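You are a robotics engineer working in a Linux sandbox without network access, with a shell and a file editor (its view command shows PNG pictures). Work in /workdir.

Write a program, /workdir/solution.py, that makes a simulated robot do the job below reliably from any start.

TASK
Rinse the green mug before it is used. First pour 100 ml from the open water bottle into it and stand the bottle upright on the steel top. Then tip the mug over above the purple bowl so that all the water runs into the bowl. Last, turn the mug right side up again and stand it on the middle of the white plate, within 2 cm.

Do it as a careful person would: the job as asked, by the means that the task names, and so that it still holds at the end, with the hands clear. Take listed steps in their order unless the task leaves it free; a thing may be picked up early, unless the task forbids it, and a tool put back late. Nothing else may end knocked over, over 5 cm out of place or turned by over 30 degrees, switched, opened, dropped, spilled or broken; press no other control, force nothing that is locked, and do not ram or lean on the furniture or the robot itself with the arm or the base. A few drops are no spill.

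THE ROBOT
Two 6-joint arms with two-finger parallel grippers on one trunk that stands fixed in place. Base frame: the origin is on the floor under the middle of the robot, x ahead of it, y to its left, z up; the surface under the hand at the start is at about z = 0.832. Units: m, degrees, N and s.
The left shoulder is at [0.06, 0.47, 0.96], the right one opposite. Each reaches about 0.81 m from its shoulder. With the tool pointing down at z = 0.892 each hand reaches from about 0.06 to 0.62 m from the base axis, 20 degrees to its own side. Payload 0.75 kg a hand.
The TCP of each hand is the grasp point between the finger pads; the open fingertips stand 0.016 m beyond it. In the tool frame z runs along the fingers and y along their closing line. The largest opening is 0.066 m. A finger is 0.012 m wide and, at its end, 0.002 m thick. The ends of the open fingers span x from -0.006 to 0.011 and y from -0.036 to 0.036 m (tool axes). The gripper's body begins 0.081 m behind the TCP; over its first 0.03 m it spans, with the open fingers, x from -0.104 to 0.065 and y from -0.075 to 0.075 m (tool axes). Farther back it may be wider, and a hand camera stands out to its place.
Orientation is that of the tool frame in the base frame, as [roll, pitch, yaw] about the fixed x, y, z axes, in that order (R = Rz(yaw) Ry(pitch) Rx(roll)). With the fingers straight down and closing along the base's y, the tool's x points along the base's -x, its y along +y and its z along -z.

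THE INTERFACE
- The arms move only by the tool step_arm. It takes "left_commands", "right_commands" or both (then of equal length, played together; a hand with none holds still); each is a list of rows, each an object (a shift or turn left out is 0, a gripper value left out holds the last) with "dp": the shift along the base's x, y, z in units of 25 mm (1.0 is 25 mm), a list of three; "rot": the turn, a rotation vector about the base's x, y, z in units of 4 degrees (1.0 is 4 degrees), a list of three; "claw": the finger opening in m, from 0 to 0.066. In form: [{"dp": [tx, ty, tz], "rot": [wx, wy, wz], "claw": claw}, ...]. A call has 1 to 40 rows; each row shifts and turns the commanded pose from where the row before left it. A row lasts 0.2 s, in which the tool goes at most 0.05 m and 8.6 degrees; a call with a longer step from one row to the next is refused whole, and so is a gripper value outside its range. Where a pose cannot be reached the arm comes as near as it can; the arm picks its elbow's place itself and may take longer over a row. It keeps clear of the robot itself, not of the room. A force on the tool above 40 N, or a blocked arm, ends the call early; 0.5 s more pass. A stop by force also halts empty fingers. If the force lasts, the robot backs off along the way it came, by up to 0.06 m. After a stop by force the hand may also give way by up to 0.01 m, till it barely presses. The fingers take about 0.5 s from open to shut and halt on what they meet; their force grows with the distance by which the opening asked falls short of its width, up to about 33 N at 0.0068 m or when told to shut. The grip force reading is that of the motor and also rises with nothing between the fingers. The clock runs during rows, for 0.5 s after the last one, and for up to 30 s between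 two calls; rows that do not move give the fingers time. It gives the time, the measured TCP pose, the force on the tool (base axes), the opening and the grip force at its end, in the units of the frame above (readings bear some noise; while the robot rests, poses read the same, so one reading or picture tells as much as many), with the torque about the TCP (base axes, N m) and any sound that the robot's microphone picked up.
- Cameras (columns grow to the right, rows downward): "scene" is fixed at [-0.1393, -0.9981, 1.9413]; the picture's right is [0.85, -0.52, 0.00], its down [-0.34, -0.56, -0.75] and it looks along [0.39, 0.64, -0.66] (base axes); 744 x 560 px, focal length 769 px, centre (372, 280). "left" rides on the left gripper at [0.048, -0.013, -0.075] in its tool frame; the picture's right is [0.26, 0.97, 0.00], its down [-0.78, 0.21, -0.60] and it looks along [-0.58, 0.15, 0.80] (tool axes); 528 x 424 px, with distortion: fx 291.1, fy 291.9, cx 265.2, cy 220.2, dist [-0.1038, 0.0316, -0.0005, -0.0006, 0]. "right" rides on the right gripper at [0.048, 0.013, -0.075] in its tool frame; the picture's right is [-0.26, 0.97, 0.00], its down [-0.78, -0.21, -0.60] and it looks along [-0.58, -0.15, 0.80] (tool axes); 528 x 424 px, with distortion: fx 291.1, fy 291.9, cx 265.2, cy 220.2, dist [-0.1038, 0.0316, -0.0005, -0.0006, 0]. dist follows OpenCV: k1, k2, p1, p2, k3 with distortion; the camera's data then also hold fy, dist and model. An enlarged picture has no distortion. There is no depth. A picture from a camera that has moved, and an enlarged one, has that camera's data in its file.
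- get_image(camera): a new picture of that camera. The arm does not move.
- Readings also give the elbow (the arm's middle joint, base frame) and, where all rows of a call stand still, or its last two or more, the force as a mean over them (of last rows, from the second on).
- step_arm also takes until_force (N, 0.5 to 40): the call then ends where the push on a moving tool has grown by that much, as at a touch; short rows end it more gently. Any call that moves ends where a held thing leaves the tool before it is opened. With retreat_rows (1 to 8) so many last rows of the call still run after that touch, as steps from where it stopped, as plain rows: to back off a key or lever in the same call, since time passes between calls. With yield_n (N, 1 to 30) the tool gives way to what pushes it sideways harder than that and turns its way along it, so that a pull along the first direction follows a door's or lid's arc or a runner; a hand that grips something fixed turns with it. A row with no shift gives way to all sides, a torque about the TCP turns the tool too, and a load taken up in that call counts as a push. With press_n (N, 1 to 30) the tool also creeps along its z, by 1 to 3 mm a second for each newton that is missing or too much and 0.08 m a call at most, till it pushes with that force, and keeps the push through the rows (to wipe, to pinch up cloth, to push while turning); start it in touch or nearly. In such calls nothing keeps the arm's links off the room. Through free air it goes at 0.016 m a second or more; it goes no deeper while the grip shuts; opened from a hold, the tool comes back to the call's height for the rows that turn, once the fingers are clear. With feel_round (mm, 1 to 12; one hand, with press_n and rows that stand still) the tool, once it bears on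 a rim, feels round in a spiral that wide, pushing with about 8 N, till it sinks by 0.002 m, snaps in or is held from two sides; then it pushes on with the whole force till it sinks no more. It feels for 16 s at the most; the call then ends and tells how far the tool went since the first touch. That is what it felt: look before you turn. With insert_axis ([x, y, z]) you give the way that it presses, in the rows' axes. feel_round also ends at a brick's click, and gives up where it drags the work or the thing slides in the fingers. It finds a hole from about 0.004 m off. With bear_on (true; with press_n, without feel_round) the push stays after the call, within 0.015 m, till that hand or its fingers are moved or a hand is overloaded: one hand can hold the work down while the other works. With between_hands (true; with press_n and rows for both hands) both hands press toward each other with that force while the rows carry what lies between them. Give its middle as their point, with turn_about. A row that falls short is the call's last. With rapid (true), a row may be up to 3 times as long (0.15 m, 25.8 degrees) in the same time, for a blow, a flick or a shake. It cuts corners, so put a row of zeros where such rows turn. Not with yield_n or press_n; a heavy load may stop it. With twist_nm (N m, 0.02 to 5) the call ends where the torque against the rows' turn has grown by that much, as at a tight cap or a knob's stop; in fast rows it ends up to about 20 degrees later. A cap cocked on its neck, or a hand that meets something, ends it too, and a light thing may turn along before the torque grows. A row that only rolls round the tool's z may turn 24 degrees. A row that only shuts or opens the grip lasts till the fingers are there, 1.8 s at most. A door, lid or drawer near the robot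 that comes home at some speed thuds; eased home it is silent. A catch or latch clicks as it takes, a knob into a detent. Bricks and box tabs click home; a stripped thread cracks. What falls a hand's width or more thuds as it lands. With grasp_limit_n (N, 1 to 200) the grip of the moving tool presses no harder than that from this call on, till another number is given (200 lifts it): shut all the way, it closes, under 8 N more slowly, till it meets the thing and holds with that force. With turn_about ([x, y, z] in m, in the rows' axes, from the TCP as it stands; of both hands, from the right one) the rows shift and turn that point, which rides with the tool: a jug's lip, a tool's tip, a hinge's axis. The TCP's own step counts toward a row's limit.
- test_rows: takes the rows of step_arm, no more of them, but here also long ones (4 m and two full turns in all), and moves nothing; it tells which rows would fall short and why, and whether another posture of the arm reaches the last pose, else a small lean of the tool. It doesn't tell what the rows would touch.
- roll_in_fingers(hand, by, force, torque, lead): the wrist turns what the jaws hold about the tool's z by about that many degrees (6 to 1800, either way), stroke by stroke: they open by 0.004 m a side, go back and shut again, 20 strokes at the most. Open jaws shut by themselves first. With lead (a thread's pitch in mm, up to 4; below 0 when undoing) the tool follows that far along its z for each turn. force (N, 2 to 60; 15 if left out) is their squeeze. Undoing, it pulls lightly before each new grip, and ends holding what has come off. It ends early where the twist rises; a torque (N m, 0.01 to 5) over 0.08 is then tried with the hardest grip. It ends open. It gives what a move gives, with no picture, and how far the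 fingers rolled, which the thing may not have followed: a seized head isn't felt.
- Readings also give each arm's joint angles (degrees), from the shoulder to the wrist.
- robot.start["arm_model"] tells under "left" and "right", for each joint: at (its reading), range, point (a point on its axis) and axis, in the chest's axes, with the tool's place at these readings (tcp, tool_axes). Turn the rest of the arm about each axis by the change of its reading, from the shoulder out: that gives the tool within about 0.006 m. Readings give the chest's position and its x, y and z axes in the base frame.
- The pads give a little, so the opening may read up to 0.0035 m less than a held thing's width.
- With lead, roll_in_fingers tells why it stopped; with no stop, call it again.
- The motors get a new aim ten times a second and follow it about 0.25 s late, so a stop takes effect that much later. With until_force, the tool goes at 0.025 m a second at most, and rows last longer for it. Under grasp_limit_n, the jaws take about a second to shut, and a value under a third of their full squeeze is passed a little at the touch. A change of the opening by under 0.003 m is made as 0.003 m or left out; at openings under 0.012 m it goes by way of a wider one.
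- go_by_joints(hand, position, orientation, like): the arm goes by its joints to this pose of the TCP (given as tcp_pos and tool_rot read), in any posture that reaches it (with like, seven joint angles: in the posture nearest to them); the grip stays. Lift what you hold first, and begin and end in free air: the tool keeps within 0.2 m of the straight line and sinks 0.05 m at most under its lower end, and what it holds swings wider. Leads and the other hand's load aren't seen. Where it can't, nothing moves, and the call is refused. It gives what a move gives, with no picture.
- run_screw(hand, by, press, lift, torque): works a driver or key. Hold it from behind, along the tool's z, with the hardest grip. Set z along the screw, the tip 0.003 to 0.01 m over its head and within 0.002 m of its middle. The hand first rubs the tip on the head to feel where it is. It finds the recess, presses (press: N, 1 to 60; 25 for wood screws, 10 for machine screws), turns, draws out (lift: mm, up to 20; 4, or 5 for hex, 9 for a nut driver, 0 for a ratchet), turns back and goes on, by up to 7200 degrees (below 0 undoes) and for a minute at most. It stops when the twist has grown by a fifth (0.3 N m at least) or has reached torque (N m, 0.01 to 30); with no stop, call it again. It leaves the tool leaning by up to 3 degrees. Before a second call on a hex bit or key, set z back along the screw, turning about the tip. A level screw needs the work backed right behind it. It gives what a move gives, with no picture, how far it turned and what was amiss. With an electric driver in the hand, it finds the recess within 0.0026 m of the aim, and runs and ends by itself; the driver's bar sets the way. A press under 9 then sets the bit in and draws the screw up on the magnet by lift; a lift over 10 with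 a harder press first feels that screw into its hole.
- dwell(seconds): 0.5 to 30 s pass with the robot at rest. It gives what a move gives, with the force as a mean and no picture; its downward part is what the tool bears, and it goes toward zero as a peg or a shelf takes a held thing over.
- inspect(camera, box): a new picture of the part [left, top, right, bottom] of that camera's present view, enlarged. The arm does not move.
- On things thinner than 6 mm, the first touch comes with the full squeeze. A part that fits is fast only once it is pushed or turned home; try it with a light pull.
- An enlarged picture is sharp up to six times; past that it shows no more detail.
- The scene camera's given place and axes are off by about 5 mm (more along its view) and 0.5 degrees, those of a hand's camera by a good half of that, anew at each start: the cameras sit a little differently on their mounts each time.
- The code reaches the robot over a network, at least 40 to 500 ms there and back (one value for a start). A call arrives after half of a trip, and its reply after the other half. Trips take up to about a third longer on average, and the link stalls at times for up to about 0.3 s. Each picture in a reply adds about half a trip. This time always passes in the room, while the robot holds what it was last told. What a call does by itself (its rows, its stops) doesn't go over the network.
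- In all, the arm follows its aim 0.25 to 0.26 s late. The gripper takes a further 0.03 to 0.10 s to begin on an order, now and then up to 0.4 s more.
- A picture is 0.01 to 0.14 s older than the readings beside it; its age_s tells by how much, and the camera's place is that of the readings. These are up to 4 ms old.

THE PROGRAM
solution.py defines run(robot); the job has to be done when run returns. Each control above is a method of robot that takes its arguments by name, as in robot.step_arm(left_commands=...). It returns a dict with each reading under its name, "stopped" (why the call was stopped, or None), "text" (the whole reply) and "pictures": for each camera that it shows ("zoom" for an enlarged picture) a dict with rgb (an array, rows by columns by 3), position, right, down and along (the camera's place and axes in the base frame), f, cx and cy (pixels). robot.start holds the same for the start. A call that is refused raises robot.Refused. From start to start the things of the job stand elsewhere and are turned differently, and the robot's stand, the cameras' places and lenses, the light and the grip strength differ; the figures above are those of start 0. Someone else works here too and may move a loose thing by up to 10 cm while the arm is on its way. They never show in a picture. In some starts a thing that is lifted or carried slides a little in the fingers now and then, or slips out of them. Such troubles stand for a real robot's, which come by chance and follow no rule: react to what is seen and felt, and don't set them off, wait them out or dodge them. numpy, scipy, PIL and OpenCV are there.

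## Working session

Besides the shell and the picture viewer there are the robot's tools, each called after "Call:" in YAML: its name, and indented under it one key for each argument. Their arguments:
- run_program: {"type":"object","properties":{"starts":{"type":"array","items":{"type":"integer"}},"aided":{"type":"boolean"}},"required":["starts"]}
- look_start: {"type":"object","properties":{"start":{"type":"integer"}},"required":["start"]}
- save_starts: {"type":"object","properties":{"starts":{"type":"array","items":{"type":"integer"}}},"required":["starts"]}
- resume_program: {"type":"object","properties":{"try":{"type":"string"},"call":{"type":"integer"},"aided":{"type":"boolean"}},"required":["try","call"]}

Start 0 reads:
time_s: 0.0
left_tcp_pos: [0.2747, 0.0968, 1.1697]
left_tool_rot: [179.3, -0.3, -179.9]
left_ft_force: [0.1, -0.1, 1.4]
left_ft_torque: [0.01, 0.06, 0.01]
left_width: 0.0659
left_grip_force: 0.0
left_joint angles: [60.1, 25.2, 0.0, 31.8, 0.0, 123.8, 60.1]
left_elbow: [0.1511, 0.3119, 1.2061]
right_tcp_pos: [0.2728, -0.1001, 1.1694]
right_tool_rot: [-179.2, -0.4, -179.9]
right_ft_force: [-2.1, -3.5, -2.0]
right_ft_torque: [0.03, -0.03, 0.0]
right_width: 0.0659
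right_grip_force: 0.0
right_joint angles: [60.1, 23.6, 0.0, 34.5, 0.0, 122.7, 60.0]
right_elbow: [0.1471, -0.3178, 1.211]
chest position: [0.0, 0.0, 0.96]
chest axes: [[1.0, 0.0, 0.0], [0.0, 1.0, 0.0], [0.0, 0.0, 1.0]]
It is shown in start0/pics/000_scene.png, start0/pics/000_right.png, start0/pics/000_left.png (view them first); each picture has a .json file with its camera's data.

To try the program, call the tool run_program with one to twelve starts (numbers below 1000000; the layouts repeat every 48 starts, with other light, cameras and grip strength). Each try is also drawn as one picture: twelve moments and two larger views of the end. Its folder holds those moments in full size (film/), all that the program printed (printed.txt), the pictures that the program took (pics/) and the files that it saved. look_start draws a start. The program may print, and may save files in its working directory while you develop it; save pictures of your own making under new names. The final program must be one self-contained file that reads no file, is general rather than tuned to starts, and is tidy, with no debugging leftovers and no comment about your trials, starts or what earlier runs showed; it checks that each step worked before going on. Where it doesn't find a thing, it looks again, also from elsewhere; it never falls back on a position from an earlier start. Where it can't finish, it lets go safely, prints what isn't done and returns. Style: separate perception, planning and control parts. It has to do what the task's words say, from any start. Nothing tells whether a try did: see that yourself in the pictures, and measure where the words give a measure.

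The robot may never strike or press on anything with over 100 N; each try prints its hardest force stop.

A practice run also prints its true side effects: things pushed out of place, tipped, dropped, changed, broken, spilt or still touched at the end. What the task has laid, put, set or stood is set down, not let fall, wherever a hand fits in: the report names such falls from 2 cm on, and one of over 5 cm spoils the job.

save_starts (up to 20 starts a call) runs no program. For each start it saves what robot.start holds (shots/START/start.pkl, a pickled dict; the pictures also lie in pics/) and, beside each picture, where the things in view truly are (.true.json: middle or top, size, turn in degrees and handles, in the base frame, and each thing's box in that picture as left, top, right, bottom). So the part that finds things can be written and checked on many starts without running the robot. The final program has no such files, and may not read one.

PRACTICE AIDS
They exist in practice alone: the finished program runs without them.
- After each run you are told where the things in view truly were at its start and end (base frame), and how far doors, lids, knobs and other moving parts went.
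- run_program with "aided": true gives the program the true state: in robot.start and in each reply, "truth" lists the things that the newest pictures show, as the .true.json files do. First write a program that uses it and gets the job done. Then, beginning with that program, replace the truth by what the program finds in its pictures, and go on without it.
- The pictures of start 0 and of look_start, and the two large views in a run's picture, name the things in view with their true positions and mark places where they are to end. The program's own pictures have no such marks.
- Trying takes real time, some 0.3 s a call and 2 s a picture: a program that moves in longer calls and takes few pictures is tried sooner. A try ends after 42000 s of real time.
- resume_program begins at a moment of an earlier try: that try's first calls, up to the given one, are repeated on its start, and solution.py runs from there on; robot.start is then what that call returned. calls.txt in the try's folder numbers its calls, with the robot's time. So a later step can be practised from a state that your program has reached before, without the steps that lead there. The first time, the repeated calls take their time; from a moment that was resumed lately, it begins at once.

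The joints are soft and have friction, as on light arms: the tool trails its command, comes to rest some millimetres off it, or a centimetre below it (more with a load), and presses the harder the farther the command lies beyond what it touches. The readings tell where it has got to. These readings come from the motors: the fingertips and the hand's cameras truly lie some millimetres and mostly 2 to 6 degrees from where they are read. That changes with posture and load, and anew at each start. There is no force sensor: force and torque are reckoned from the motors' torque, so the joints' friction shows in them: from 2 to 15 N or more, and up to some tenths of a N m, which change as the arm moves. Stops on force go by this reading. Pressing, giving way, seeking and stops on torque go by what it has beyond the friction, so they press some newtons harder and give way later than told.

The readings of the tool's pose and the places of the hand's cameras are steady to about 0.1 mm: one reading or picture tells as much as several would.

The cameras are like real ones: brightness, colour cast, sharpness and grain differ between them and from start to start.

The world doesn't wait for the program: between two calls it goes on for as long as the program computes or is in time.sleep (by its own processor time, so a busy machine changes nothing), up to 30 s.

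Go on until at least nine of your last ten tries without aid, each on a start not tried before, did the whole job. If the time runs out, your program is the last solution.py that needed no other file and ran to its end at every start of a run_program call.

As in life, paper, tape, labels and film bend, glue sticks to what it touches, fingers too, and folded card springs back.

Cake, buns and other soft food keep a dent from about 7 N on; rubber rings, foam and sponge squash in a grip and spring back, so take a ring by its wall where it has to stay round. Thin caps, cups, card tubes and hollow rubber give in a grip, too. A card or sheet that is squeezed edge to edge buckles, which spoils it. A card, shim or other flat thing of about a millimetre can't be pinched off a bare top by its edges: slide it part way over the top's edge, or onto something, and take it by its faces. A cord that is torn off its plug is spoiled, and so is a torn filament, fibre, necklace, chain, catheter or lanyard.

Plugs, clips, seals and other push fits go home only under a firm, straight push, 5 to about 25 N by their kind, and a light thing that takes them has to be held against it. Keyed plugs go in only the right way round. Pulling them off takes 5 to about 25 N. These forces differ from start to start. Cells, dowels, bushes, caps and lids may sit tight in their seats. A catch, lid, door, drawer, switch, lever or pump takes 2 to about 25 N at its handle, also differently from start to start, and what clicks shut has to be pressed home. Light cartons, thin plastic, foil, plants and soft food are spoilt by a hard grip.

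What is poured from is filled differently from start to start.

```bash
cd /workdir; ls -laR . | head -50; for f in start0/pics/*.json; do echo $f; cat $f; echo; done; nproc; python3 --version; pip list 2>/dev/null | head -50
```

```text
.:
total 16
drwxr-xr-x  4 agent agent 4096 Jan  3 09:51 .
drwxr-xr-x 22 root  root  4096 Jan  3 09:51 ..
drwxr-xr-x  2 agent agent 4096 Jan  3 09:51 pics
drwxr-xr-x  3 agent agent 4096 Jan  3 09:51 start0

./pics:
total 8
drwxr-xr-x 2 agent agent 4096 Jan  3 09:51 .
drwxr-xr-x 4 agent agent 4096 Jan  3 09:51 ..

./start0:
total 12
drwxr-xr-x 3 agent agent 4096 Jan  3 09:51 .
drwxr-xr-x 4 agent agent 4096 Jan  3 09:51 ..
drwxr-xr-x 2 agent agent 4096 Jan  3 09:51 pics

./start0/pics:
total 1212
drwxr-xr-x 2 agent agent   4096 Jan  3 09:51 .
drwxr-xr-x 3 agent agent   4096 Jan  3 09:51 ..
-rw-r--r-- 1 agent agent    275 Jan  1  1970 000_left.json
-rw-r--r-- 1 agent agent 340238 Jan  1  1970 000_left.png
-rw-r--r-- 1 agent agent    279 Jan  1  1970 000_right.json
-rw-r--r-- 1 agent agent 298406 Jan  1  1970 000_right.png
-rw-r--r-- 1 agent agent    200 Jan  1  1970 000_scene.json
-rw-r--r-- 1 agent agent 576013 Jan  1  1970 000_scene.png
start0/pics/000_left.json
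{"position": [0.2262, 0.0818, 1.245], "right": [-0.2566, 0.9665, 0.013], "down": [0.7782, 0.1986, 0.5958], "along": [0.5732, 0.163, -0.8031], "f": 291.1, "cx": 265.2, "cy": 220.2, "fy": 291.9, "dist": [-0.1038, 0.0316, -0.0005, -0.0006, 0], "model": "radial", "age_s": 0.048}
start0/pics/000_right.json
{"position": [0.2249, -0.0854, 1.2444], "right": [0.255, 0.9669, -0.0145], "down": [0.7788, -0.1965, 0.5956], "along": [0.573, -0.1632, -0.8031], "f": 291.1, "cx": 265.2, "cy": 220.2, "fy": 291.9, "dist": [-0.1038, 0.0316, -0.0005, -0.0006, 0], "model": "radial", "age_s": 0.033}
start0/pics/000_scene.json
{"position": [-0.1393, -0.9981, 1.9413], "right": [0.8535, -0.5211, 0.0], "down": [-0.3439, -0.5632, -0.7514], "along": [0.3915, 0.6413, -0.6599], "f": 769.3, "cx": 372.0, "cy": 280.0, "age_s": 0.039}
2
Python 3.13.15
```

View /workdir/start0/pics/000_scene.png

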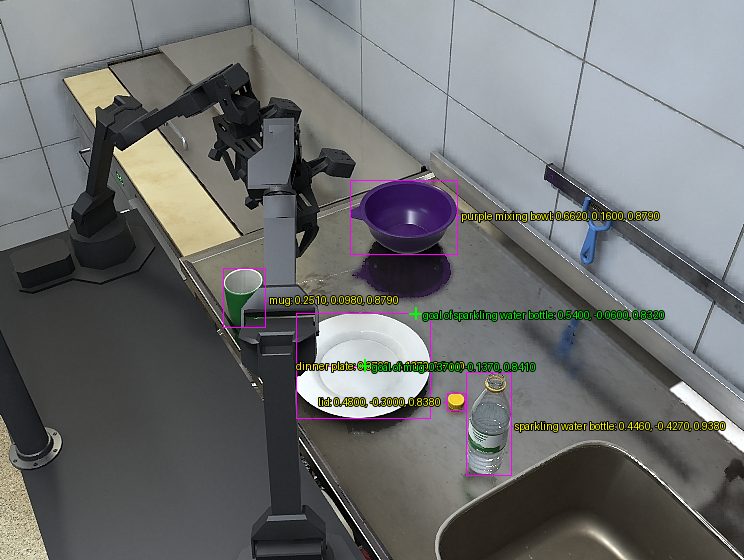

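View /workdir/start0/pics/000_right.png

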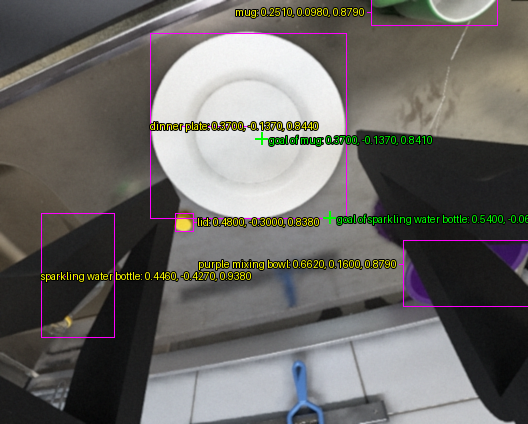

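View /workdir/start0/pics/000_left.png

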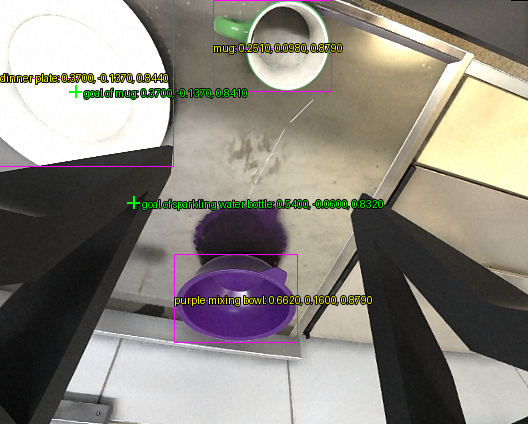

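Call:
save_starts:
  starts: [0,1,2,3,4,5,6,7,8,9,10,11,12,13,14,15,16,17,18,19]

```text
shots/0: start.pkl, pics/000_scene.true.json, pics/000_right.true.json, pics/000_left.true.json
shots/1: start.pkl, pics/000_scene.true.json, pics/000_right.true.json, pics/000_left.true.json
shots/2: start.pkl, pics/000_scene.true.json, pics/000_right.true.json, pics/000_left.true.json
shots/3: start.pkl, pics/000_scene.true.json, pics/000_right.true.json, pics/000_left.true.json
shots/4: start.pkl, pics/000_scene.true.json, pics/000_right.true.json, pics/000_left.true.json
shots/5: start.pkl, pics/000_scene.true.json, pics/000_right.true.json, pics/000_left.true.json
shots/6: start.pkl, pics/000_scene.true.json, pics/000_right.true.json, pics/000_left.true.json
shots/7: start.pkl, pics/000_scene.true.json, pics/000_right.true.json, pics/000_left.true.json
shots/8: start.pkl, pics/000_scene.true.json, pics/000_right.true.json, pics/000_left.true.json
shots/9: start.pkl, pics/000_scene.true.json, pics/000_right.true.json, pics/000_left.true.json
shots/10: start.pkl, pics/000_scene.true.json, pics/000_right.true.json, pics/000_left.true.json
shots/11: start.pkl, pics/000_scene.true.json, pics/000_right.true.json, pics/000_left.true.json
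shots/12: start.pkl, pics/000_scene.true.json, pics/000_right.true.json, pics/000_left.true.json
shots/13: start.pkl, pics/000_scene.true.json, pics/000_right.true.json, pics/000_left.true.json
shots/14: start.pkl, pics/000_scene.true.json, pics/000_right.true.json, pics/000_left.true.json
shots/15: start.pkl, pics/000_scene.true.json, pics/000_right.true.json, pics/000_left.true.json
shots/16: start.pkl, pics/000_scene.true.json, pics/000_right.true.json, pics/000_left.true.json
shots/17: start.pkl, pics/000_scene.true.json, pics/000_right.true.json, pics/000_left.true.json
shots/18: start.pkl, pics/000_scene.true.json, pics/000_right.true.json, pics/000_left.true.json
shots/19: start.pkl, pics/000_scene.true.json, pics/000_right.true.json, pics/000_left.true.json
```

Call:
look_start:
  start: 1

```text
time_s: 0.0
left_tcp_pos: [0.2943, 0.1983, 1.1706]
left_tool_rot: [179.5, -0.4, 179.9]
left_ft_force: [0.9, -1.5, 0.8]
left_ft_torque: [0.05, 0.01, 0.0]
left_width: 0.0661
left_grip_force: 0.0
left_joint angles: [49.2, 4.8, 0.0, 62.4, 0.0, 113.5, 49.1]
left_elbow: [0.1148, 0.4061, 1.254]
right_tcp_pos: [0.3003, -0.4701, 1.1579]
right_tool_rot: [179.9, -0.3, 179.8]
right_ft_force: [-0.8, -0.7, -0.1]
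right_ft_torque: [-0.03, 0.01, 0.04]
right_width: 0.0661
right_grip_force: 0.0
right_joint angles: [-0.1, -19.3, 0.0, 90.9, 0.1, 108.8, 0.1]
right_elbow: [0.0168, -0.4702, 1.2631]
chest position: [-0.0001, 0.0001, 0.96]
chest axes: [[1.0, 0.0, 0.0], [0.0, 1.0, 0.0], [0.0, 0.0, 1.0]]
pictures: runs/002_start1/pics/000_scene.png, runs/002_start1/pics/000_right.png, runs/002_start1/pics/000_left.png
```

Call:
save_starts:
  starts: [20,21,22,23,24,25,26,27,28,29,30,31,32,33,34,35,36,37,38,39]

```text
shots/20: start.pkl, pics/000_scene.true.json, pics/000_right.true.json, pics/000_left.true.json
shots/21: start.pkl, pics/000_scene.true.json, pics/000_right.true.json, pics/000_left.true.json
shots/22: start.pkl, pics/000_scene.true.json, pics/000_right.true.json, pics/000_left.true.json
shots/23: start.pkl, pics/000_scene.true.json, pics/000_right.true.json, pics/000_left.true.json
shots/24: start.pkl, pics/000_scene.true.json, pics/000_right.true.json, pics/000_left.true.json
shots/25: start.pkl, pics/000_scene.true.json, pics/000_right.true.json, pics/000_left.true.json
shots/26: start.pkl, pics/000_scene.true.json, pics/000_right.true.json, pics/000_left.true.json
shots/27: start.pkl, pics/000_scene.true.json, pics/000_right.true.json, pics/000_left.true.json
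shots/28: start.pkl, pics/000_scene.true.json, pics/000_right.true.json, pics/000_left.true.json
shots/29: start.pkl, pics/000_scene.true.json, pics/000_right.true.json, pics/000_left.true.json
shots/30: start.pkl, pics/000_scene.true.json, pics/000_right.true.json, pics/000_left.true.json
shots/31: start.pkl, pics/000_scene.true.json, pics/000_right.true.json, pics/000_left.true.json
shots/32: start.pkl, pics/000_scene.true.json, pics/000_right.true.json, pics/000_left.true.json
shots/33: start.pkl, pics/000_scene.true.json, pics/000_right.true.json, pics/000_left.true.json
shots/34: start.pkl, pics/000_scene.true.json, pics/000_right.true.json, pics/000_left.true.json
shots/35: start.pkl, pics/000_scene.true.json, pics/000_right.true.json, pics/000_left.true.json
shots/36: start.pkl, pics/000_scene.true.json, pics/000_right.true.json, pics/000_left.true.json
shots/37: start.pkl, pics/000_scene.true.json, pics/000_right.true.json, pics/000_left.true.json
shots/38: start.pkl, pics/000_scene.true.json, pics/000_right.true.json, pics/000_left.true.json
shots/39: start.pkl, pics/000_scene.true.json, pics/000_right.true.json, pics/000_left.true.json
```

```bash
cd /workdir; ls -R shots/0; cat shots/0/pics/*.true.json; python3 -c "
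import pickle
d=pickle.load(open('shots/0/start.pkl','rb'))
for k,v in d.items():
    if k=='pictures':
        for c,p in v.items():
            print(c,{kk:(vv if kk!='rgb' else vv.shape) for kk,vv in p.items()})
    else: print(k,':',v)
"; python3 -c "import numpy,scipy,cv2,PIL;print(numpy.__version__,scipy.__version__,cv2.__version__,PIL.__version__)"; python3 -c "import matplotlib"; free -g
```

```text
shots/0:
pics
start.pkl

shots/0/pics:
000_left.json
000_left.png
000_left.true.json
000_right.json
000_right.png
000_right.true.json
000_scene.json
000_scene.png
000_scene.true.json
{"time_s": 0.0, "things": [{"name": "sparkling water bottle", "centre": [0.446, -0.427, 0.938], "size": [0.064, 0.064, 0.213], "yaw": -70.0, "tilt": 0, "foot_top_z": [0.832, 1.045]}, {"name": "mug", "centre": [0.251, 0.098, 0.879], "size": [0.116, 0.078, 0.095], "yaw": -90.0, "tilt": 0, "foot_top_z": [0.832, 0.927], "handles": [[0.251, 0.044, 0.887]], "box": [213, 0, 331, 91]}, {"name": "steel draining top", "top": [0.54, -0.06, 0.832], "size": [0.76, 0.62], "yaw": -90.0}, {"name": "purple mixing bowl", "centre": [0.662, 0.16, 0.879], "size": [0.24, 0.216, 0.095], "yaw": 158.0, "tilt": 0, "foot_top_z": [0.832, 0.927], "box": [174, 254, 297, 342]}, {"name": "dinner plate", "centre": [0.37, -0.137, 0.844], "size": [0.27, 0.266, 0.025], "yaw": -90.0, "tilt": 0, "foot_top_z": [0.832, 0.857], "box": [-11, -6, 173, 166]}, {"name": "lid", "centre": [0.48, -0.3, 0.838], "size": [0.032, 0.032, 0.013], "yaw": -90.0, "tilt": 0, "foot_top_z": [0.832, 0.845]}]}{"time_s": 0.0, "things": [{"name": "sparkling water bottle", "centre": [0.446, -0.427, 0.938], "size": [0.064, 0.064, 0.213], "yaw": -70.0, "tilt": 0, "foot_top_z": [0.832, 1.045], "box": [41, 213, 114, 337]}, {"name": "mug", "centre": [0.251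, 0.098, 0.879], "size": [0.116, 0.078, 0.095], "yaw": -90.0, "tilt": 0, "foot_top_z": [0.832, 0.927], "handles": [[0.251, 0.044, 0.887]], "box": [371, -5, 497, 25]}, {"name": "steel draining top", "top": [0.54, -0.06, 0.832], "size": [0.76, 0.62], "yaw": -90.0}, {"name": "purple mixing bowl", "centre": [0.662, 0.16, 0.879], "size": [0.24, 0.216, 0.095], "yaw": 158.0, "tilt": 0, "foot_top_z": [0.832, 0.927], "box": [403, 240, 530, 306]}, {"name": "dinner plate", "centre": [0.37, -0.137, 0.844], "size": [0.27, 0.266, 0.025], "yaw": -90.0, "tilt": 0, "foot_top_z": [0.832, 0.857], "box": [150, 33, 346, 218]}, {"name": "lid", "centre": [0.48, -0.3, 0.838], "size": [0.032, 0.032, 0.013], "yaw": -90.0, "tilt": 0, "foot_top_z": [0.832, 0.845], "box": [175, 213, 193, 231]}]}{"time_s": 0.0, "things": [{"name": "sparkling water bottle", "centre": [0.446, -0.427, 0.938], "size": [0.064, 0.064, 0.213], "yaw": -70.0, "tilt": 0, "foot_top_z": [0.832, 1.045], "box": [466, 372, 511, 475]}, {"name": "mug", "centre": [0.251, 0.098, 0.879], "size": [0.116, 0.078, 0.095], "yaw": -90.0, "tilt": 0, "foot_top_z": [0.832, 0.927], "handles": [[0.251, 0.044, 0.887]], "box": [223, 268, 265, 327]}, {"name": "steel draining top", "top": [0.54, -0.06, 0.832], "size": [0.76, 0.62], "yaw": -90.0}, {"name": "purple mixing bowl", "centre": [0.662, 0.16, 0.879], "size": [0.24, 0.216, 0.095], "yaw": 158.0, "tilt": 0, "foot_top_z": [0.832, 0.927], "box": [350, 180, 457, 254]}, {"name": "dinner plate", "centre": [0.37, -0.137, 0.844], "size": [0.27, 0.266, 0.025], "yaw": -90.0, "tilt": 0, "foot_top_z": [0.832, 0.857], "box": [296, 313, 430, 418]}, {"name": "lid", "centre": [0.48, -0.3, 0.838], "size": [0.032, 0.032, 0.013], "yaw": -90.0, "tilt": 0, "foot_top_z": [0.832, 0.845], "box": [447, 393, 465, 410]}]}stopped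 : None
text : time_s: 0.0
left_tcp_pos: [0.2747, 0.0968, 1.1697]
left_tool_rot: [179.3, -0.3, -179.9]
left_ft_force: [0.1, -0.1, 1.4]
left_ft_torque: [0.01, 0.06, 0.01]
left_width: 0.0659
left_grip_force: 0.0
left_joint angles: [60.1, 25.2, 0.0, 31.8, 0.0, 123.8, 60.1]
left_elbow: [0.1511, 0.3119, 1.2061]
right_tcp_pos: [0.2728, -0.1001, 1.1694]
right_tool_rot: [-179.2, -0.4, -179.9]
right_ft_force: [-2.1, -3.5, -2.0]
right_ft_torque: [0.03, -0.03, 0.0]
right_width: 0.0659
right_grip_force: 0.0
right_joint angles: [60.1, 23.6, 0.0, 34.5, 0.0, 122.7, 60.0]
right_elbow: [0.1471, -0.3178, 1.211]
chest position: [0.0, 0.0, 0.96]
chest axes: [[1.0, 0.0, 0.0], [0.0, 1.0, 0.0], [0.0, 0.0, 1.0]]
time_s : 0.0
left_tcp_pos : [0.2747, 0.0968, 1.1697]
left_tool_rot : [179.3, -0.3, -179.9]
left_ft_force : [0.1, -0.1, 1.4]
left_ft_torque : [0.01, 0.06, 0.01]
left_width : 0.0659
left_grip_force : 0.0
left_joint angles : [60.1, 25.2, 0.0, 31.8, 0.0, 123.8, 60.1]
left_elbow : [0.1511, 0.3119, 1.2061]
right_tcp_pos : [0.2728, -0.1001, 1.1694]
right_tool_rot : [-179.2, -0.4, -179.9]
right_ft_force : [-2.1, -3.5, -2.0]
right_ft_torque : [0.03, -0.03, 0.0]
right_width : 0.0659
right_grip_force : 0.0
right_joint angles : [60.1, 23.6, 0.0, 34.5, 0.0, 122.7, 60.0]
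right_elbow : [0.1471, -0.3178, 1.211]
chest position : [0.0, 0.0, 0.96]
chest axes : [[1.0, 0.0, 0.0], [0.0, 1.0, 0.0], [0.0, 0.0, 1.0]]
scene {'position': array([-0.1393, -0.9981,  1.9413]), 'right': array([ 0.8535, -0.5211,  0.    ]), 'down': array([-0.3439, -0.5632, -0.7514]), 'along': array([ 0.3915,  0.6413, -0.6599]), 'f': 769.3, 'cx': 372.0, 'cy': 280.0, 'age_s': 0.039, 'rgb': (560, 744, 3)}
right {'position': array([ 0.2249, -0.0854,  1.2444]), 'right': array([ 0.255 ,  0.9669, -0.0145]), 'down': array([ 0.7788, -0.1965,  0.5956]), 'along': array([ 0.573 , -0.1632, -0.8031]), 'f': 291.1, 'cx': 265.2, 'cy': 220.2, 'fy': 291.9, 'dist': array([-0.1038,  0.0316, -0.0005, -0.0006,  0.    ]), 'model': 'radial', 'age_s': 0.033, 'rgb': (424, 528, 3)}
left {'position': array([0.2262, 0.0818, 1.245 ]), 'right': array([-0.2566,  0.9665,  0.013 ]), 'down': array([0.7782, 0.1986, 0.5958]), 'along': array([ 0.5732,  0.163 , -0.8031]), 'f': 291.1, 'cx': 265.2, 'cy': 220.2, 'fy': 291.9, 'dist': array([-0.1038,  0.0316, -0.0005, -0.0006,  0.    ]), 'model': 'radial', 'age_s': 0.048, 'rgb': (424, 528, 3)}
arm_model : {'left': {'at': [60.12, 25.22, 0.0, 31.81, -0.01, 123.78, 60.14], 'range': [[-175.0, 175.0], [-104.0, 70.0], [0.0, 0.0], [2.0, 178.0], [-175.0, 175.0], [-105.0, 126.0], [-175.0, 175.0]], 'point': [[0.06, 0.47, -0.0481], [0.06, 0.47, 0.0], [0.06, 0.47, 0.0], [0.1505, 0.3125, 0.246], [0.2341, 0.167, 0.3549], [0.2759, 0.0943, 0.4093], [0.2752, 0.0955, 0.3046]], 'axis': [[0.0, 0.0, -1.0], [0.8671, 0.4982, 0.0], [0.0, 0.0, 0.0], [0.8671, 0.4982, 0.0], [-0.4179, 0.7274, -0.5443], [0.867, 0.4983, 0.0002], [0.0068, -0.0122, 0.9999]], 'slides': [False, False, False, False, False, False, False], 'tcp': [0.2746, 0.0967, 0.2096], 'tool_axes': [[-1.0, -0.0013, 0.006], [-0.0012, 0.9999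, 0.0122], [-0.006, 0.0122, -0.9999]]}, 'right': {'at': [60.1, 23.63, 0.0, 34.53, -0.03, 122.73, 59.96], 'range': [[-175.0, 175.0], [-104.0, 70.0], [0.0, 0.0], [2.0, 178.0], [-175.0, 175.0], [-105.0, 126.0], [-175.0, 175.0]], 'point': [[0.06, -0.47, -0.048], [0.06, -0.47, 0.0], [0.06, -0.47, 0.0], [0.1471, -0.3185, 0.251], [0.2318, -0.1712, 0.3565], [0.2742, -0.0975, 0.4093], [0.2734, -0.099, 0.3045]], 'axis': [[0.0, 0.0, 1.0], [-0.8669, 0.4984, 0.0], [0.0, 0.0, 0.0], [-0.8669, 0.4984, 0.0], [0.4234, 0.7365, 0.5276], [-0.8668, 0.4987, -0.0004], [-0.0074, -0.0136, -0.9999]], 'slides': [False, False, False, False, False, False, False], 'tcp': [0.2728, -0.1002, 0.2095], 'tool_axes': [[-1.0, -0.0015, 0.0066], [-0.0015, 0.9999, -0.0136], [-0.0066, -0.0136, -0.9999]]}}
2.3.5 1.16.1 4.12.0 12.3.0
               total        used        free      shared  buff/cache   available
Mem:               3           0           3           0           0           3
Swap:              0           0           0Traceback (most recent call last):
  File "<string>", line 1, in <module>
    import matplotlib
ModuleNotFoundError: No module named 'matplotlib'
```

Call:
save_starts:
  starts: [40,41,42,43,44,45,46,47,48,49,50,51,52,53,54,55,56,57,58,59]

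```text
shots/40: start.pkl, pics/000_scene.true.json, pics/000_right.true.json, pics/000_left.true.json
shots/41: start.pkl, pics/000_scene.true.json, pics/000_right.true.json, pics/000_left.true.json
shots/42: start.pkl, pics/000_scene.true.json, pics/000_right.true.json, pics/000_left.true.json
shots/43: start.pkl, pics/000_scene.true.json, pics/000_right.true.json, pics/000_left.true.json
shots/44: start.pkl, pics/000_scene.true.json, pics/000_right.true.json, pics/000_left.true.json
shots/45: start.pkl, pics/000_scene.true.json, pics/000_right.true.json, pics/000_left.true.json
shots/46: start.pkl, pics/000_scene.true.json, pics/000_right.true.json, pics/000_left.true.json
shots/47: start.pkl, pics/000_scene.true.json, pics/000_right.true.json, pics/000_left.true.json
shots/48: start.pkl, pics/000_scene.true.json, pics/000_right.true.json, pics/000_left.true.json
shots/49: start.pkl, pics/000_scene.true.json, pics/000_right.true.json, pics/000_left.true.json
shots/50: start.pkl, pics/000_scene.true.json, pics/000_right.true.json, pics/000_left.true.json
shots/51: start.pkl, pics/000_scene.true.json, pics/000_right.true.json, pics/000_left.true.json
shots/52: start.pkl, pics/000_scene.true.json, pics/000_right.true.json, pics/000_left.true.json
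shots/53: start.pkl, pics/000_scene.true.json, pics/000_right.true.json, pics/000_left.true.json
shots/54: start.pkl, pics/000_scene.true.json, pics/000_right.true.json, pics/000_left.true.json
shots/55: start.pkl, pics/000_scene.true.json, pics/000_right.true.json, pics/000_left.true.json
shots/56: start.pkl, pics/000_scene.true.json, pics/000_right.true.json, pics/000_left.true.json
shots/57: start.pkl, pics/000_scene.true.json, pics/000_right.true.json, pics/000_left.true.json
shots/58: start.pkl, pics/000_scene.true.json, pics/000_right.true.json, pics/000_left.true.json
shots/59: start.pkl, pics/000_scene.true.json, pics/000_right.true.json, pics/000_left.true.json
```

```bash
cd /workdir; mkdir -p dev; cat > dev/summ.py <<'E'
import json,pickle,sys,os
import numpy as np
for s in range(60):
    if not os.path.exists(f'shots/{s}'): continue
    t=json.load(open(f'shots/{s}/pics/000_scene.true.json'))
    d=pickle.load(open(f'shots/{s}/start.pkl','rb'))
    print('==',s,'L',d['left_tcp_pos'],'R',d['right_tcp_pos'],'cam',d['scene']['position'],d['scene']['f'] )
    for th in t['things']:
        print('   ',th['name'][:22].ljust(22),th.get('centre',th.get('top')),th['size'],th['yaw'],th.get('handles',''),'' if 'box' in th else 'nobox')
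E
python3 dev/summ.py | head -150
```

```text
Traceback (most recent call last):
  File "/workdir/dev/summ.py", line 7, in <module>
    print('==',s,'L',d['left_tcp_pos'],'R',d['right_tcp_pos'],'cam',d['scene']['position'],d['scene']['f'] )
                                                                    ~^^^^^^^^^
KeyError: 'scene'
```

```bash
cd /workdir; sed -i "s/d\['scene'\]/d['pictures']['scene']/g" dev/summ.py; python3 dev/summ.py | head -130
```

```text
== 0 L [0.2747, 0.0968, 1.1697] R [0.2728, -0.1001, 1.1694] cam [-0.1393 -0.9981  1.9413] 769.3
    sparkling water bottle [0.446, -0.427, 0.938] [0.064, 0.064, 0.213] -70.0  
    mug                    [0.251, 0.098, 0.879] [0.116, 0.078, 0.095] -90.0 [[0.251, 0.044, 0.887]] 
    steel draining top     [0.54, -0.06, 0.832] [0.76, 0.62] -90.0  nobox
    purple mixing bowl     [0.662, 0.16, 0.879] [0.24, 0.216, 0.095] 158.0  
    dinner plate           [0.37, -0.137, 0.844] [0.27, 0.266, 0.025] -90.0  
    lid                    [0.48, -0.3, 0.838] [0.032, 0.032, 0.013] -90.0  
== 1 L [0.2943, 0.1983, 1.1706] R [0.3003, -0.4701, 1.1579] cam [ 0.6605 -0.6801  1.8331] 492.9
    sparkling water bottle [0.273, -0.28, 0.938] [0.064, 0.064, 0.213] 68.0  
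    mug                    [0.307, 0.229, 0.879] [0.116, 0.078, 0.095] -90.0 [[0.307, 0.175, 0.887]] 
    steel draining top     [0.54, -0.01, 0.832] [0.76, 0.62] -90.0  nobox
    purple mixing bowl     [0.665, 0.037, 0.879] [0.24, 0.216, 0.095] -15.0  
    dinner plate           [0.325, -0.066, 0.844] [0.27, 0.266, 0.025] 179.0  
    lid                    [0.48, -0.25, 0.838] [0.032, 0.032, 0.013] -90.0  
== 2 L [0.3145, 0.2765, 1.1717] R [0.2998, -0.4702, 1.1581] cam [ 0.3809 -0.8038  1.7081] 690.0
    sparkling water bottle [0.36, -0.284, 0.938] [0.064, 0.064, 0.213] 69.0  
    mug                    [0.388, 0.311, 0.879] [0.116, 0.078, 0.095] -90.0 [[0.388, 0.257, 0.887]] 
    steel draining top     [0.59, -0.01, 0.832] [0.76, 0.62] -90.0  nobox
    purple mixing bowl     [0.736, 0.289, 0.879] [0.24, 0.216, 0.095] -169.0  
    dinner plate           [0.42, 0.09, 0.844] [0.27, 0.266, 0.025] -90.0  
    lid                    [0.53, -0.25, 0.838] [0.032, 0.032, 0.013] -90.0  
== 3 L [0.2841, 0.3081, 1.1715] R [0.3002, -0.4703, 1.158] cam [ 0.5751 -0.6872  1.8263] 503.9
    sparkling water bottle [0.327, -0.253, 0.938] [0.064, 0.064, 0.213] 70.0  
    mug                    [0.319, 0.286, 0.879] [0.116, 0.078, 0.095] -90.0 [[0.319, 0.232, 0.887]] 
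    steel draining top     [0.54, -0.01, 0.832] [0.76, 0.62] -90.0  nobox
    purple mixing bowl     [0.696, 0.197, 0.879] [0.24, 0.216, 0.095] 165.0  
    dinner plate           [0.341, 0.039, 0.844] [0.27, 0.266, 0.025] -81.0  
    lid                    [0.48, -0.25, 0.838] [0.032, 0.032, 0.013] -90.0  
== 4 L [0.3101, 0.3475, 1.1712] R [0.3, -0.47, 1.1578] cam [ 0.286  -0.6171  1.8368] 640.4
    sparkling water bottle [0.394, -0.216, 0.938] [0.064, 0.064, 0.213] 168.0  
    mug                    [0.273, 0.319, 0.879] [0.116, 0.078, 0.095] -90.0 [[0.273, 0.265, 0.887]] 
    steel draining top     [0.54, 0.04, 0.832] [0.76, 0.62] -90.0  nobox
    purple mixing bowl     [0.752, 0.265, 0.879] [0.24, 0.216, 0.095] -45.0  
    dinner plate           [0.426, 0.02, 0.844] [0.27, 0.266, 0.025] -90.0  
== 5 L [0.3096, 0.3805, 1.1722] R [0.3002, -0.4698, 1.1578] cam [-0.1219  0.3902  1.806 ] 646.0
    sparkling water bottle [0.267, -0.187, 0.938] [0.064, 0.064, 0.213] -130.0  
    mug                    [0.342, 0.34, 0.879] [0.116, 0.078, 0.095] -90.0 [[0.342, 0.286, 0.887]] 
    steel draining top     [0.54, -0.01, 0.832] [0.76, 0.62] -90.0  nobox
    purple mixing bowl     [0.725, 0.224, 0.879] [0.24, 0.216, 0.095] -100.0  
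    dinner plate           [0.385, 0.014, 0.844] [0.27, 0.266, 0.025] 4.0  
    lid                    [0.48, -0.25, 0.838] [0.032, 0.032, 0.013] -90.0  
== 6 L [0.2601, 0.1298, 1.1698] R [0.3002, -0.47, 1.1577] cam [0.7066 0.7621 1.6586] 643.1
    sparkling water bottle [0.371, -0.415, 0.938] [0.064, 0.064, 0.213] 77.0  
    mug                    [0.403, 0.18, 0.879] [0.116, 0.078, 0.095] -90.0 [[0.403, 0.126, 0.887]] 
    steel draining top     [0.54, -0.06, 0.832] [0.76, 0.62] -90.0  nobox
    purple mixing bowl     [0.615, 0.241, 0.879] [0.24, 0.216, 0.095] 106.0  
    dinner plate           [0.43, -0.092, 0.844] [0.27, 0.266, 0.025] 19.0  
    lid                    [0.48, -0.3, 0.838] [0.032, 0.032, 0.013] -90.0  
== 7 L [0.3126, 0.2789, 1.1712] R [0.3003, -0.4707, 1.1574] cam [0.6228 0.7789 1.6   ] 620.9
    sparkling water bottle [0.439, -0.342, 0.938] [0.064, 0.064, 0.213] 85.0  
    mug                    [0.449, 0.295, 0.879] [0.116, 0.078, 0.095] -90.0 [[0.449, 0.241, 0.887]] 
    steel draining top     [0.54, -0.01, 0.832] [0.76, 0.62] -90.0  nobox
    purple mixing bowl     [0.723, 0.259, 0.879] [0.24, 0.216, 0.095] 9.0  
    dinner plate           [0.468, -0.03, 0.844] [0.27, 0.266, 0.025] -90.0  
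    lid                    [0.48, -0.25, 0.838] [0.032, 0.032, 0.013] -90.0  
== 8 L [0.2751, 0.2241, 1.1711] R [0.3005, -0.4702, 1.1577] cam [ 0.0841 -0.5451  1.8733] 616.0
    sparkling water bottle [0.421, -0.334, 0.938] [0.064, 0.064, 0.213] 98.0  
    mug                    [0.287, 0.18, 0.879] [0.116, 0.078, 0.095] -90.0 [[0.287, 0.126, 0.887]] 
    steel draining top     [0.54, -0.01, 0.832] [0.76, 0.62] -90.0  nobox
    purple mixing bowl     [0.724, 0.272, 0.879] [0.24, 0.216, 0.095] -99.0  
    dinner plate           [0.364, -0.049, 0.844] [0.27, 0.266, 0.025] 7.0  
    lid                    [0.48, -0.25, 0.838] [0.032, 0.032, 0.013] -90.0  
== 9 L [0.2683, 0.1116, 1.17] R [0.2999, -0.4703, 1.1572] cam [ 0.7547 -0.6656  1.8384] 462.1
    sparkling water bottle [0.335, -0.413, 0.938] [0.064, 0.064, 0.213] 90.0  
    mug                    [0.33, 0.098, 0.879] [0.116, 0.078, 0.095] -90.0 [[0.33, 0.044, 0.887]] 
    steel draining top     [0.54, -0.06, 0.832] [0.76, 0.62] -90.0  nobox
    purple mixing bowl     [0.567, 0.199, 0.879] [0.24, 0.216, 0.095] -112.0  
    dinner plate           [0.37, -0.113, 0.844] [0.27, 0.266, 0.025] -90.0  
    lid                    [0.48, -0.3, 0.838] [0.032, 0.032, 0.013] -90.0  
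== 10 L [0.2801, 0.2179, 1.1712] R [0.3005, -0.4698, 1.1573] cam [-0.9818  1.2967  2.1538] 769.3
    sparkling water bottle [0.31, -0.385, 0.938] [0.064, 0.064, 0.213] -94.0  
    mug                    [0.383, 0.303, 0.879] [0.116, 0.078, 0.095] -90.0 [[0.383, 0.249, 0.887]] 
    purple mixing bowl     [0.732, 0.21, 0.879] [0.24, 0.216, 0.095] -154.0  
    dinner plate           [0.43, -0.005, 0.844] [0.27, 0.266, 0.025] 89.0  
    lid                    [0.48, -0.25, 0.838] [0.032, 0.032, 0.013] -90.0  
== 11 L [0.2688, 0.3596, 1.1718] R [0.3001, -0.4699, 1.1575] cam [ 0.7341 -0.7322  1.7656] 463.9
    sparkling water bottle [0.299, -0.211, 0.938] [0.064, 0.064, 0.213] 12.0  
    mug                    [0.244, 0.313, 0.88] [0.116, 0.078, 0.095] -90.0 [[0.244, 0.259, 0.888]] 
    steel draining top     [0.54, -0.01, 0.832] [0.76, 0.62] -90.0  nobox
    purple mixing bowl     [0.695, 0.158, 0.879] [0.24, 0.216, 0.095] -54.0  
    dinner plate           [0.358, 0.058, 0.844] [0.27, 0.266, 0.025] 164.0  
    lid                    [0.48, -0.25, 0.838] [0.032, 0.032, 0.013] -90.0  
== 12 L [0.2717, 0.3503, 1.1713] R [0.3002, -0.47, 1.1579] cam [ 0.4787 -0.5768  1.875 ] 503.5
    sparkling water bottle [0.288, -0.21, 0.938] [0.064, 0.064, 0.213] 21.0  
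    mug                    [0.343, 0.417, 0.879] [0.116, 0.078, 0.095] -90.0 [[0.343, 0.363, 0.887]] 
    steel draining top     [0.54, 0.09, 0.832] [0.76, 0.62] -90.0  nobox
    purple mixing bowl     [0.736, 0.342, 0.879] [0.24, 0.216, 0.095] 66.0  
    dinner plate           [0.37, 0.133, 0.844] [0.27, 0.266, 0.025] -90.0  Traceback (most recent call last):
  File "/workdir/dev/summ.py", line 9, in <module>
    print('   ',th['name'][:22].ljust(22),th.get('centre',th.get('top')),th['size'],th['yaw'],th.get('handles',''),'' if 'box' in th else 'nobox')
                                                                         ~~^^^^^^^^
KeyError: 'size'
```

```bash
cd /workdir; cat > dev/mont.py <<'E'
import sys,cv2,numpy as np
def montage(ims,cols,scale=1.0):
    ims=[cv2.resize(i,None,fx=scale,fy=scale,interpolation=cv2.INTER_AREA) if scale!=1 else i for i in ims]
    h=max(i.shape[0] for i in ims); w=max(i.shape[1] for i in ims)
    rows=(len(ims)+cols-1)//cols
    out=np.zeros((rows*h,cols*w,3),np.uint8)
    for k,i in enumerate(ims):
        out[k//cols*h:k//cols*h+i.shape[0],k%cols*w:k%cols*w+i.shape[1]]=i
    return out
if __name__=='__main__':
    out,cols,scale=sys.argv[1],int(sys.argv[2]),float(sys.argv[3])
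    ims=[]
    for f in sys.argv[4:]:
        i=cv2.imread(f); cv2.putText(i,f[-32:],(4,16),0,0.55,(0,0,255),2); ims.append(i)
    cv2.imwrite(out,montage(ims,cols,scale))
E
python3 dev/mont.py dev/m1.png 4 0.62 $(for s in 1 2 3 4 5 6 7 8 9 10 11 12; do echo shots/$s/pics/000_scene.png; done)
```

```text
(no output)
```

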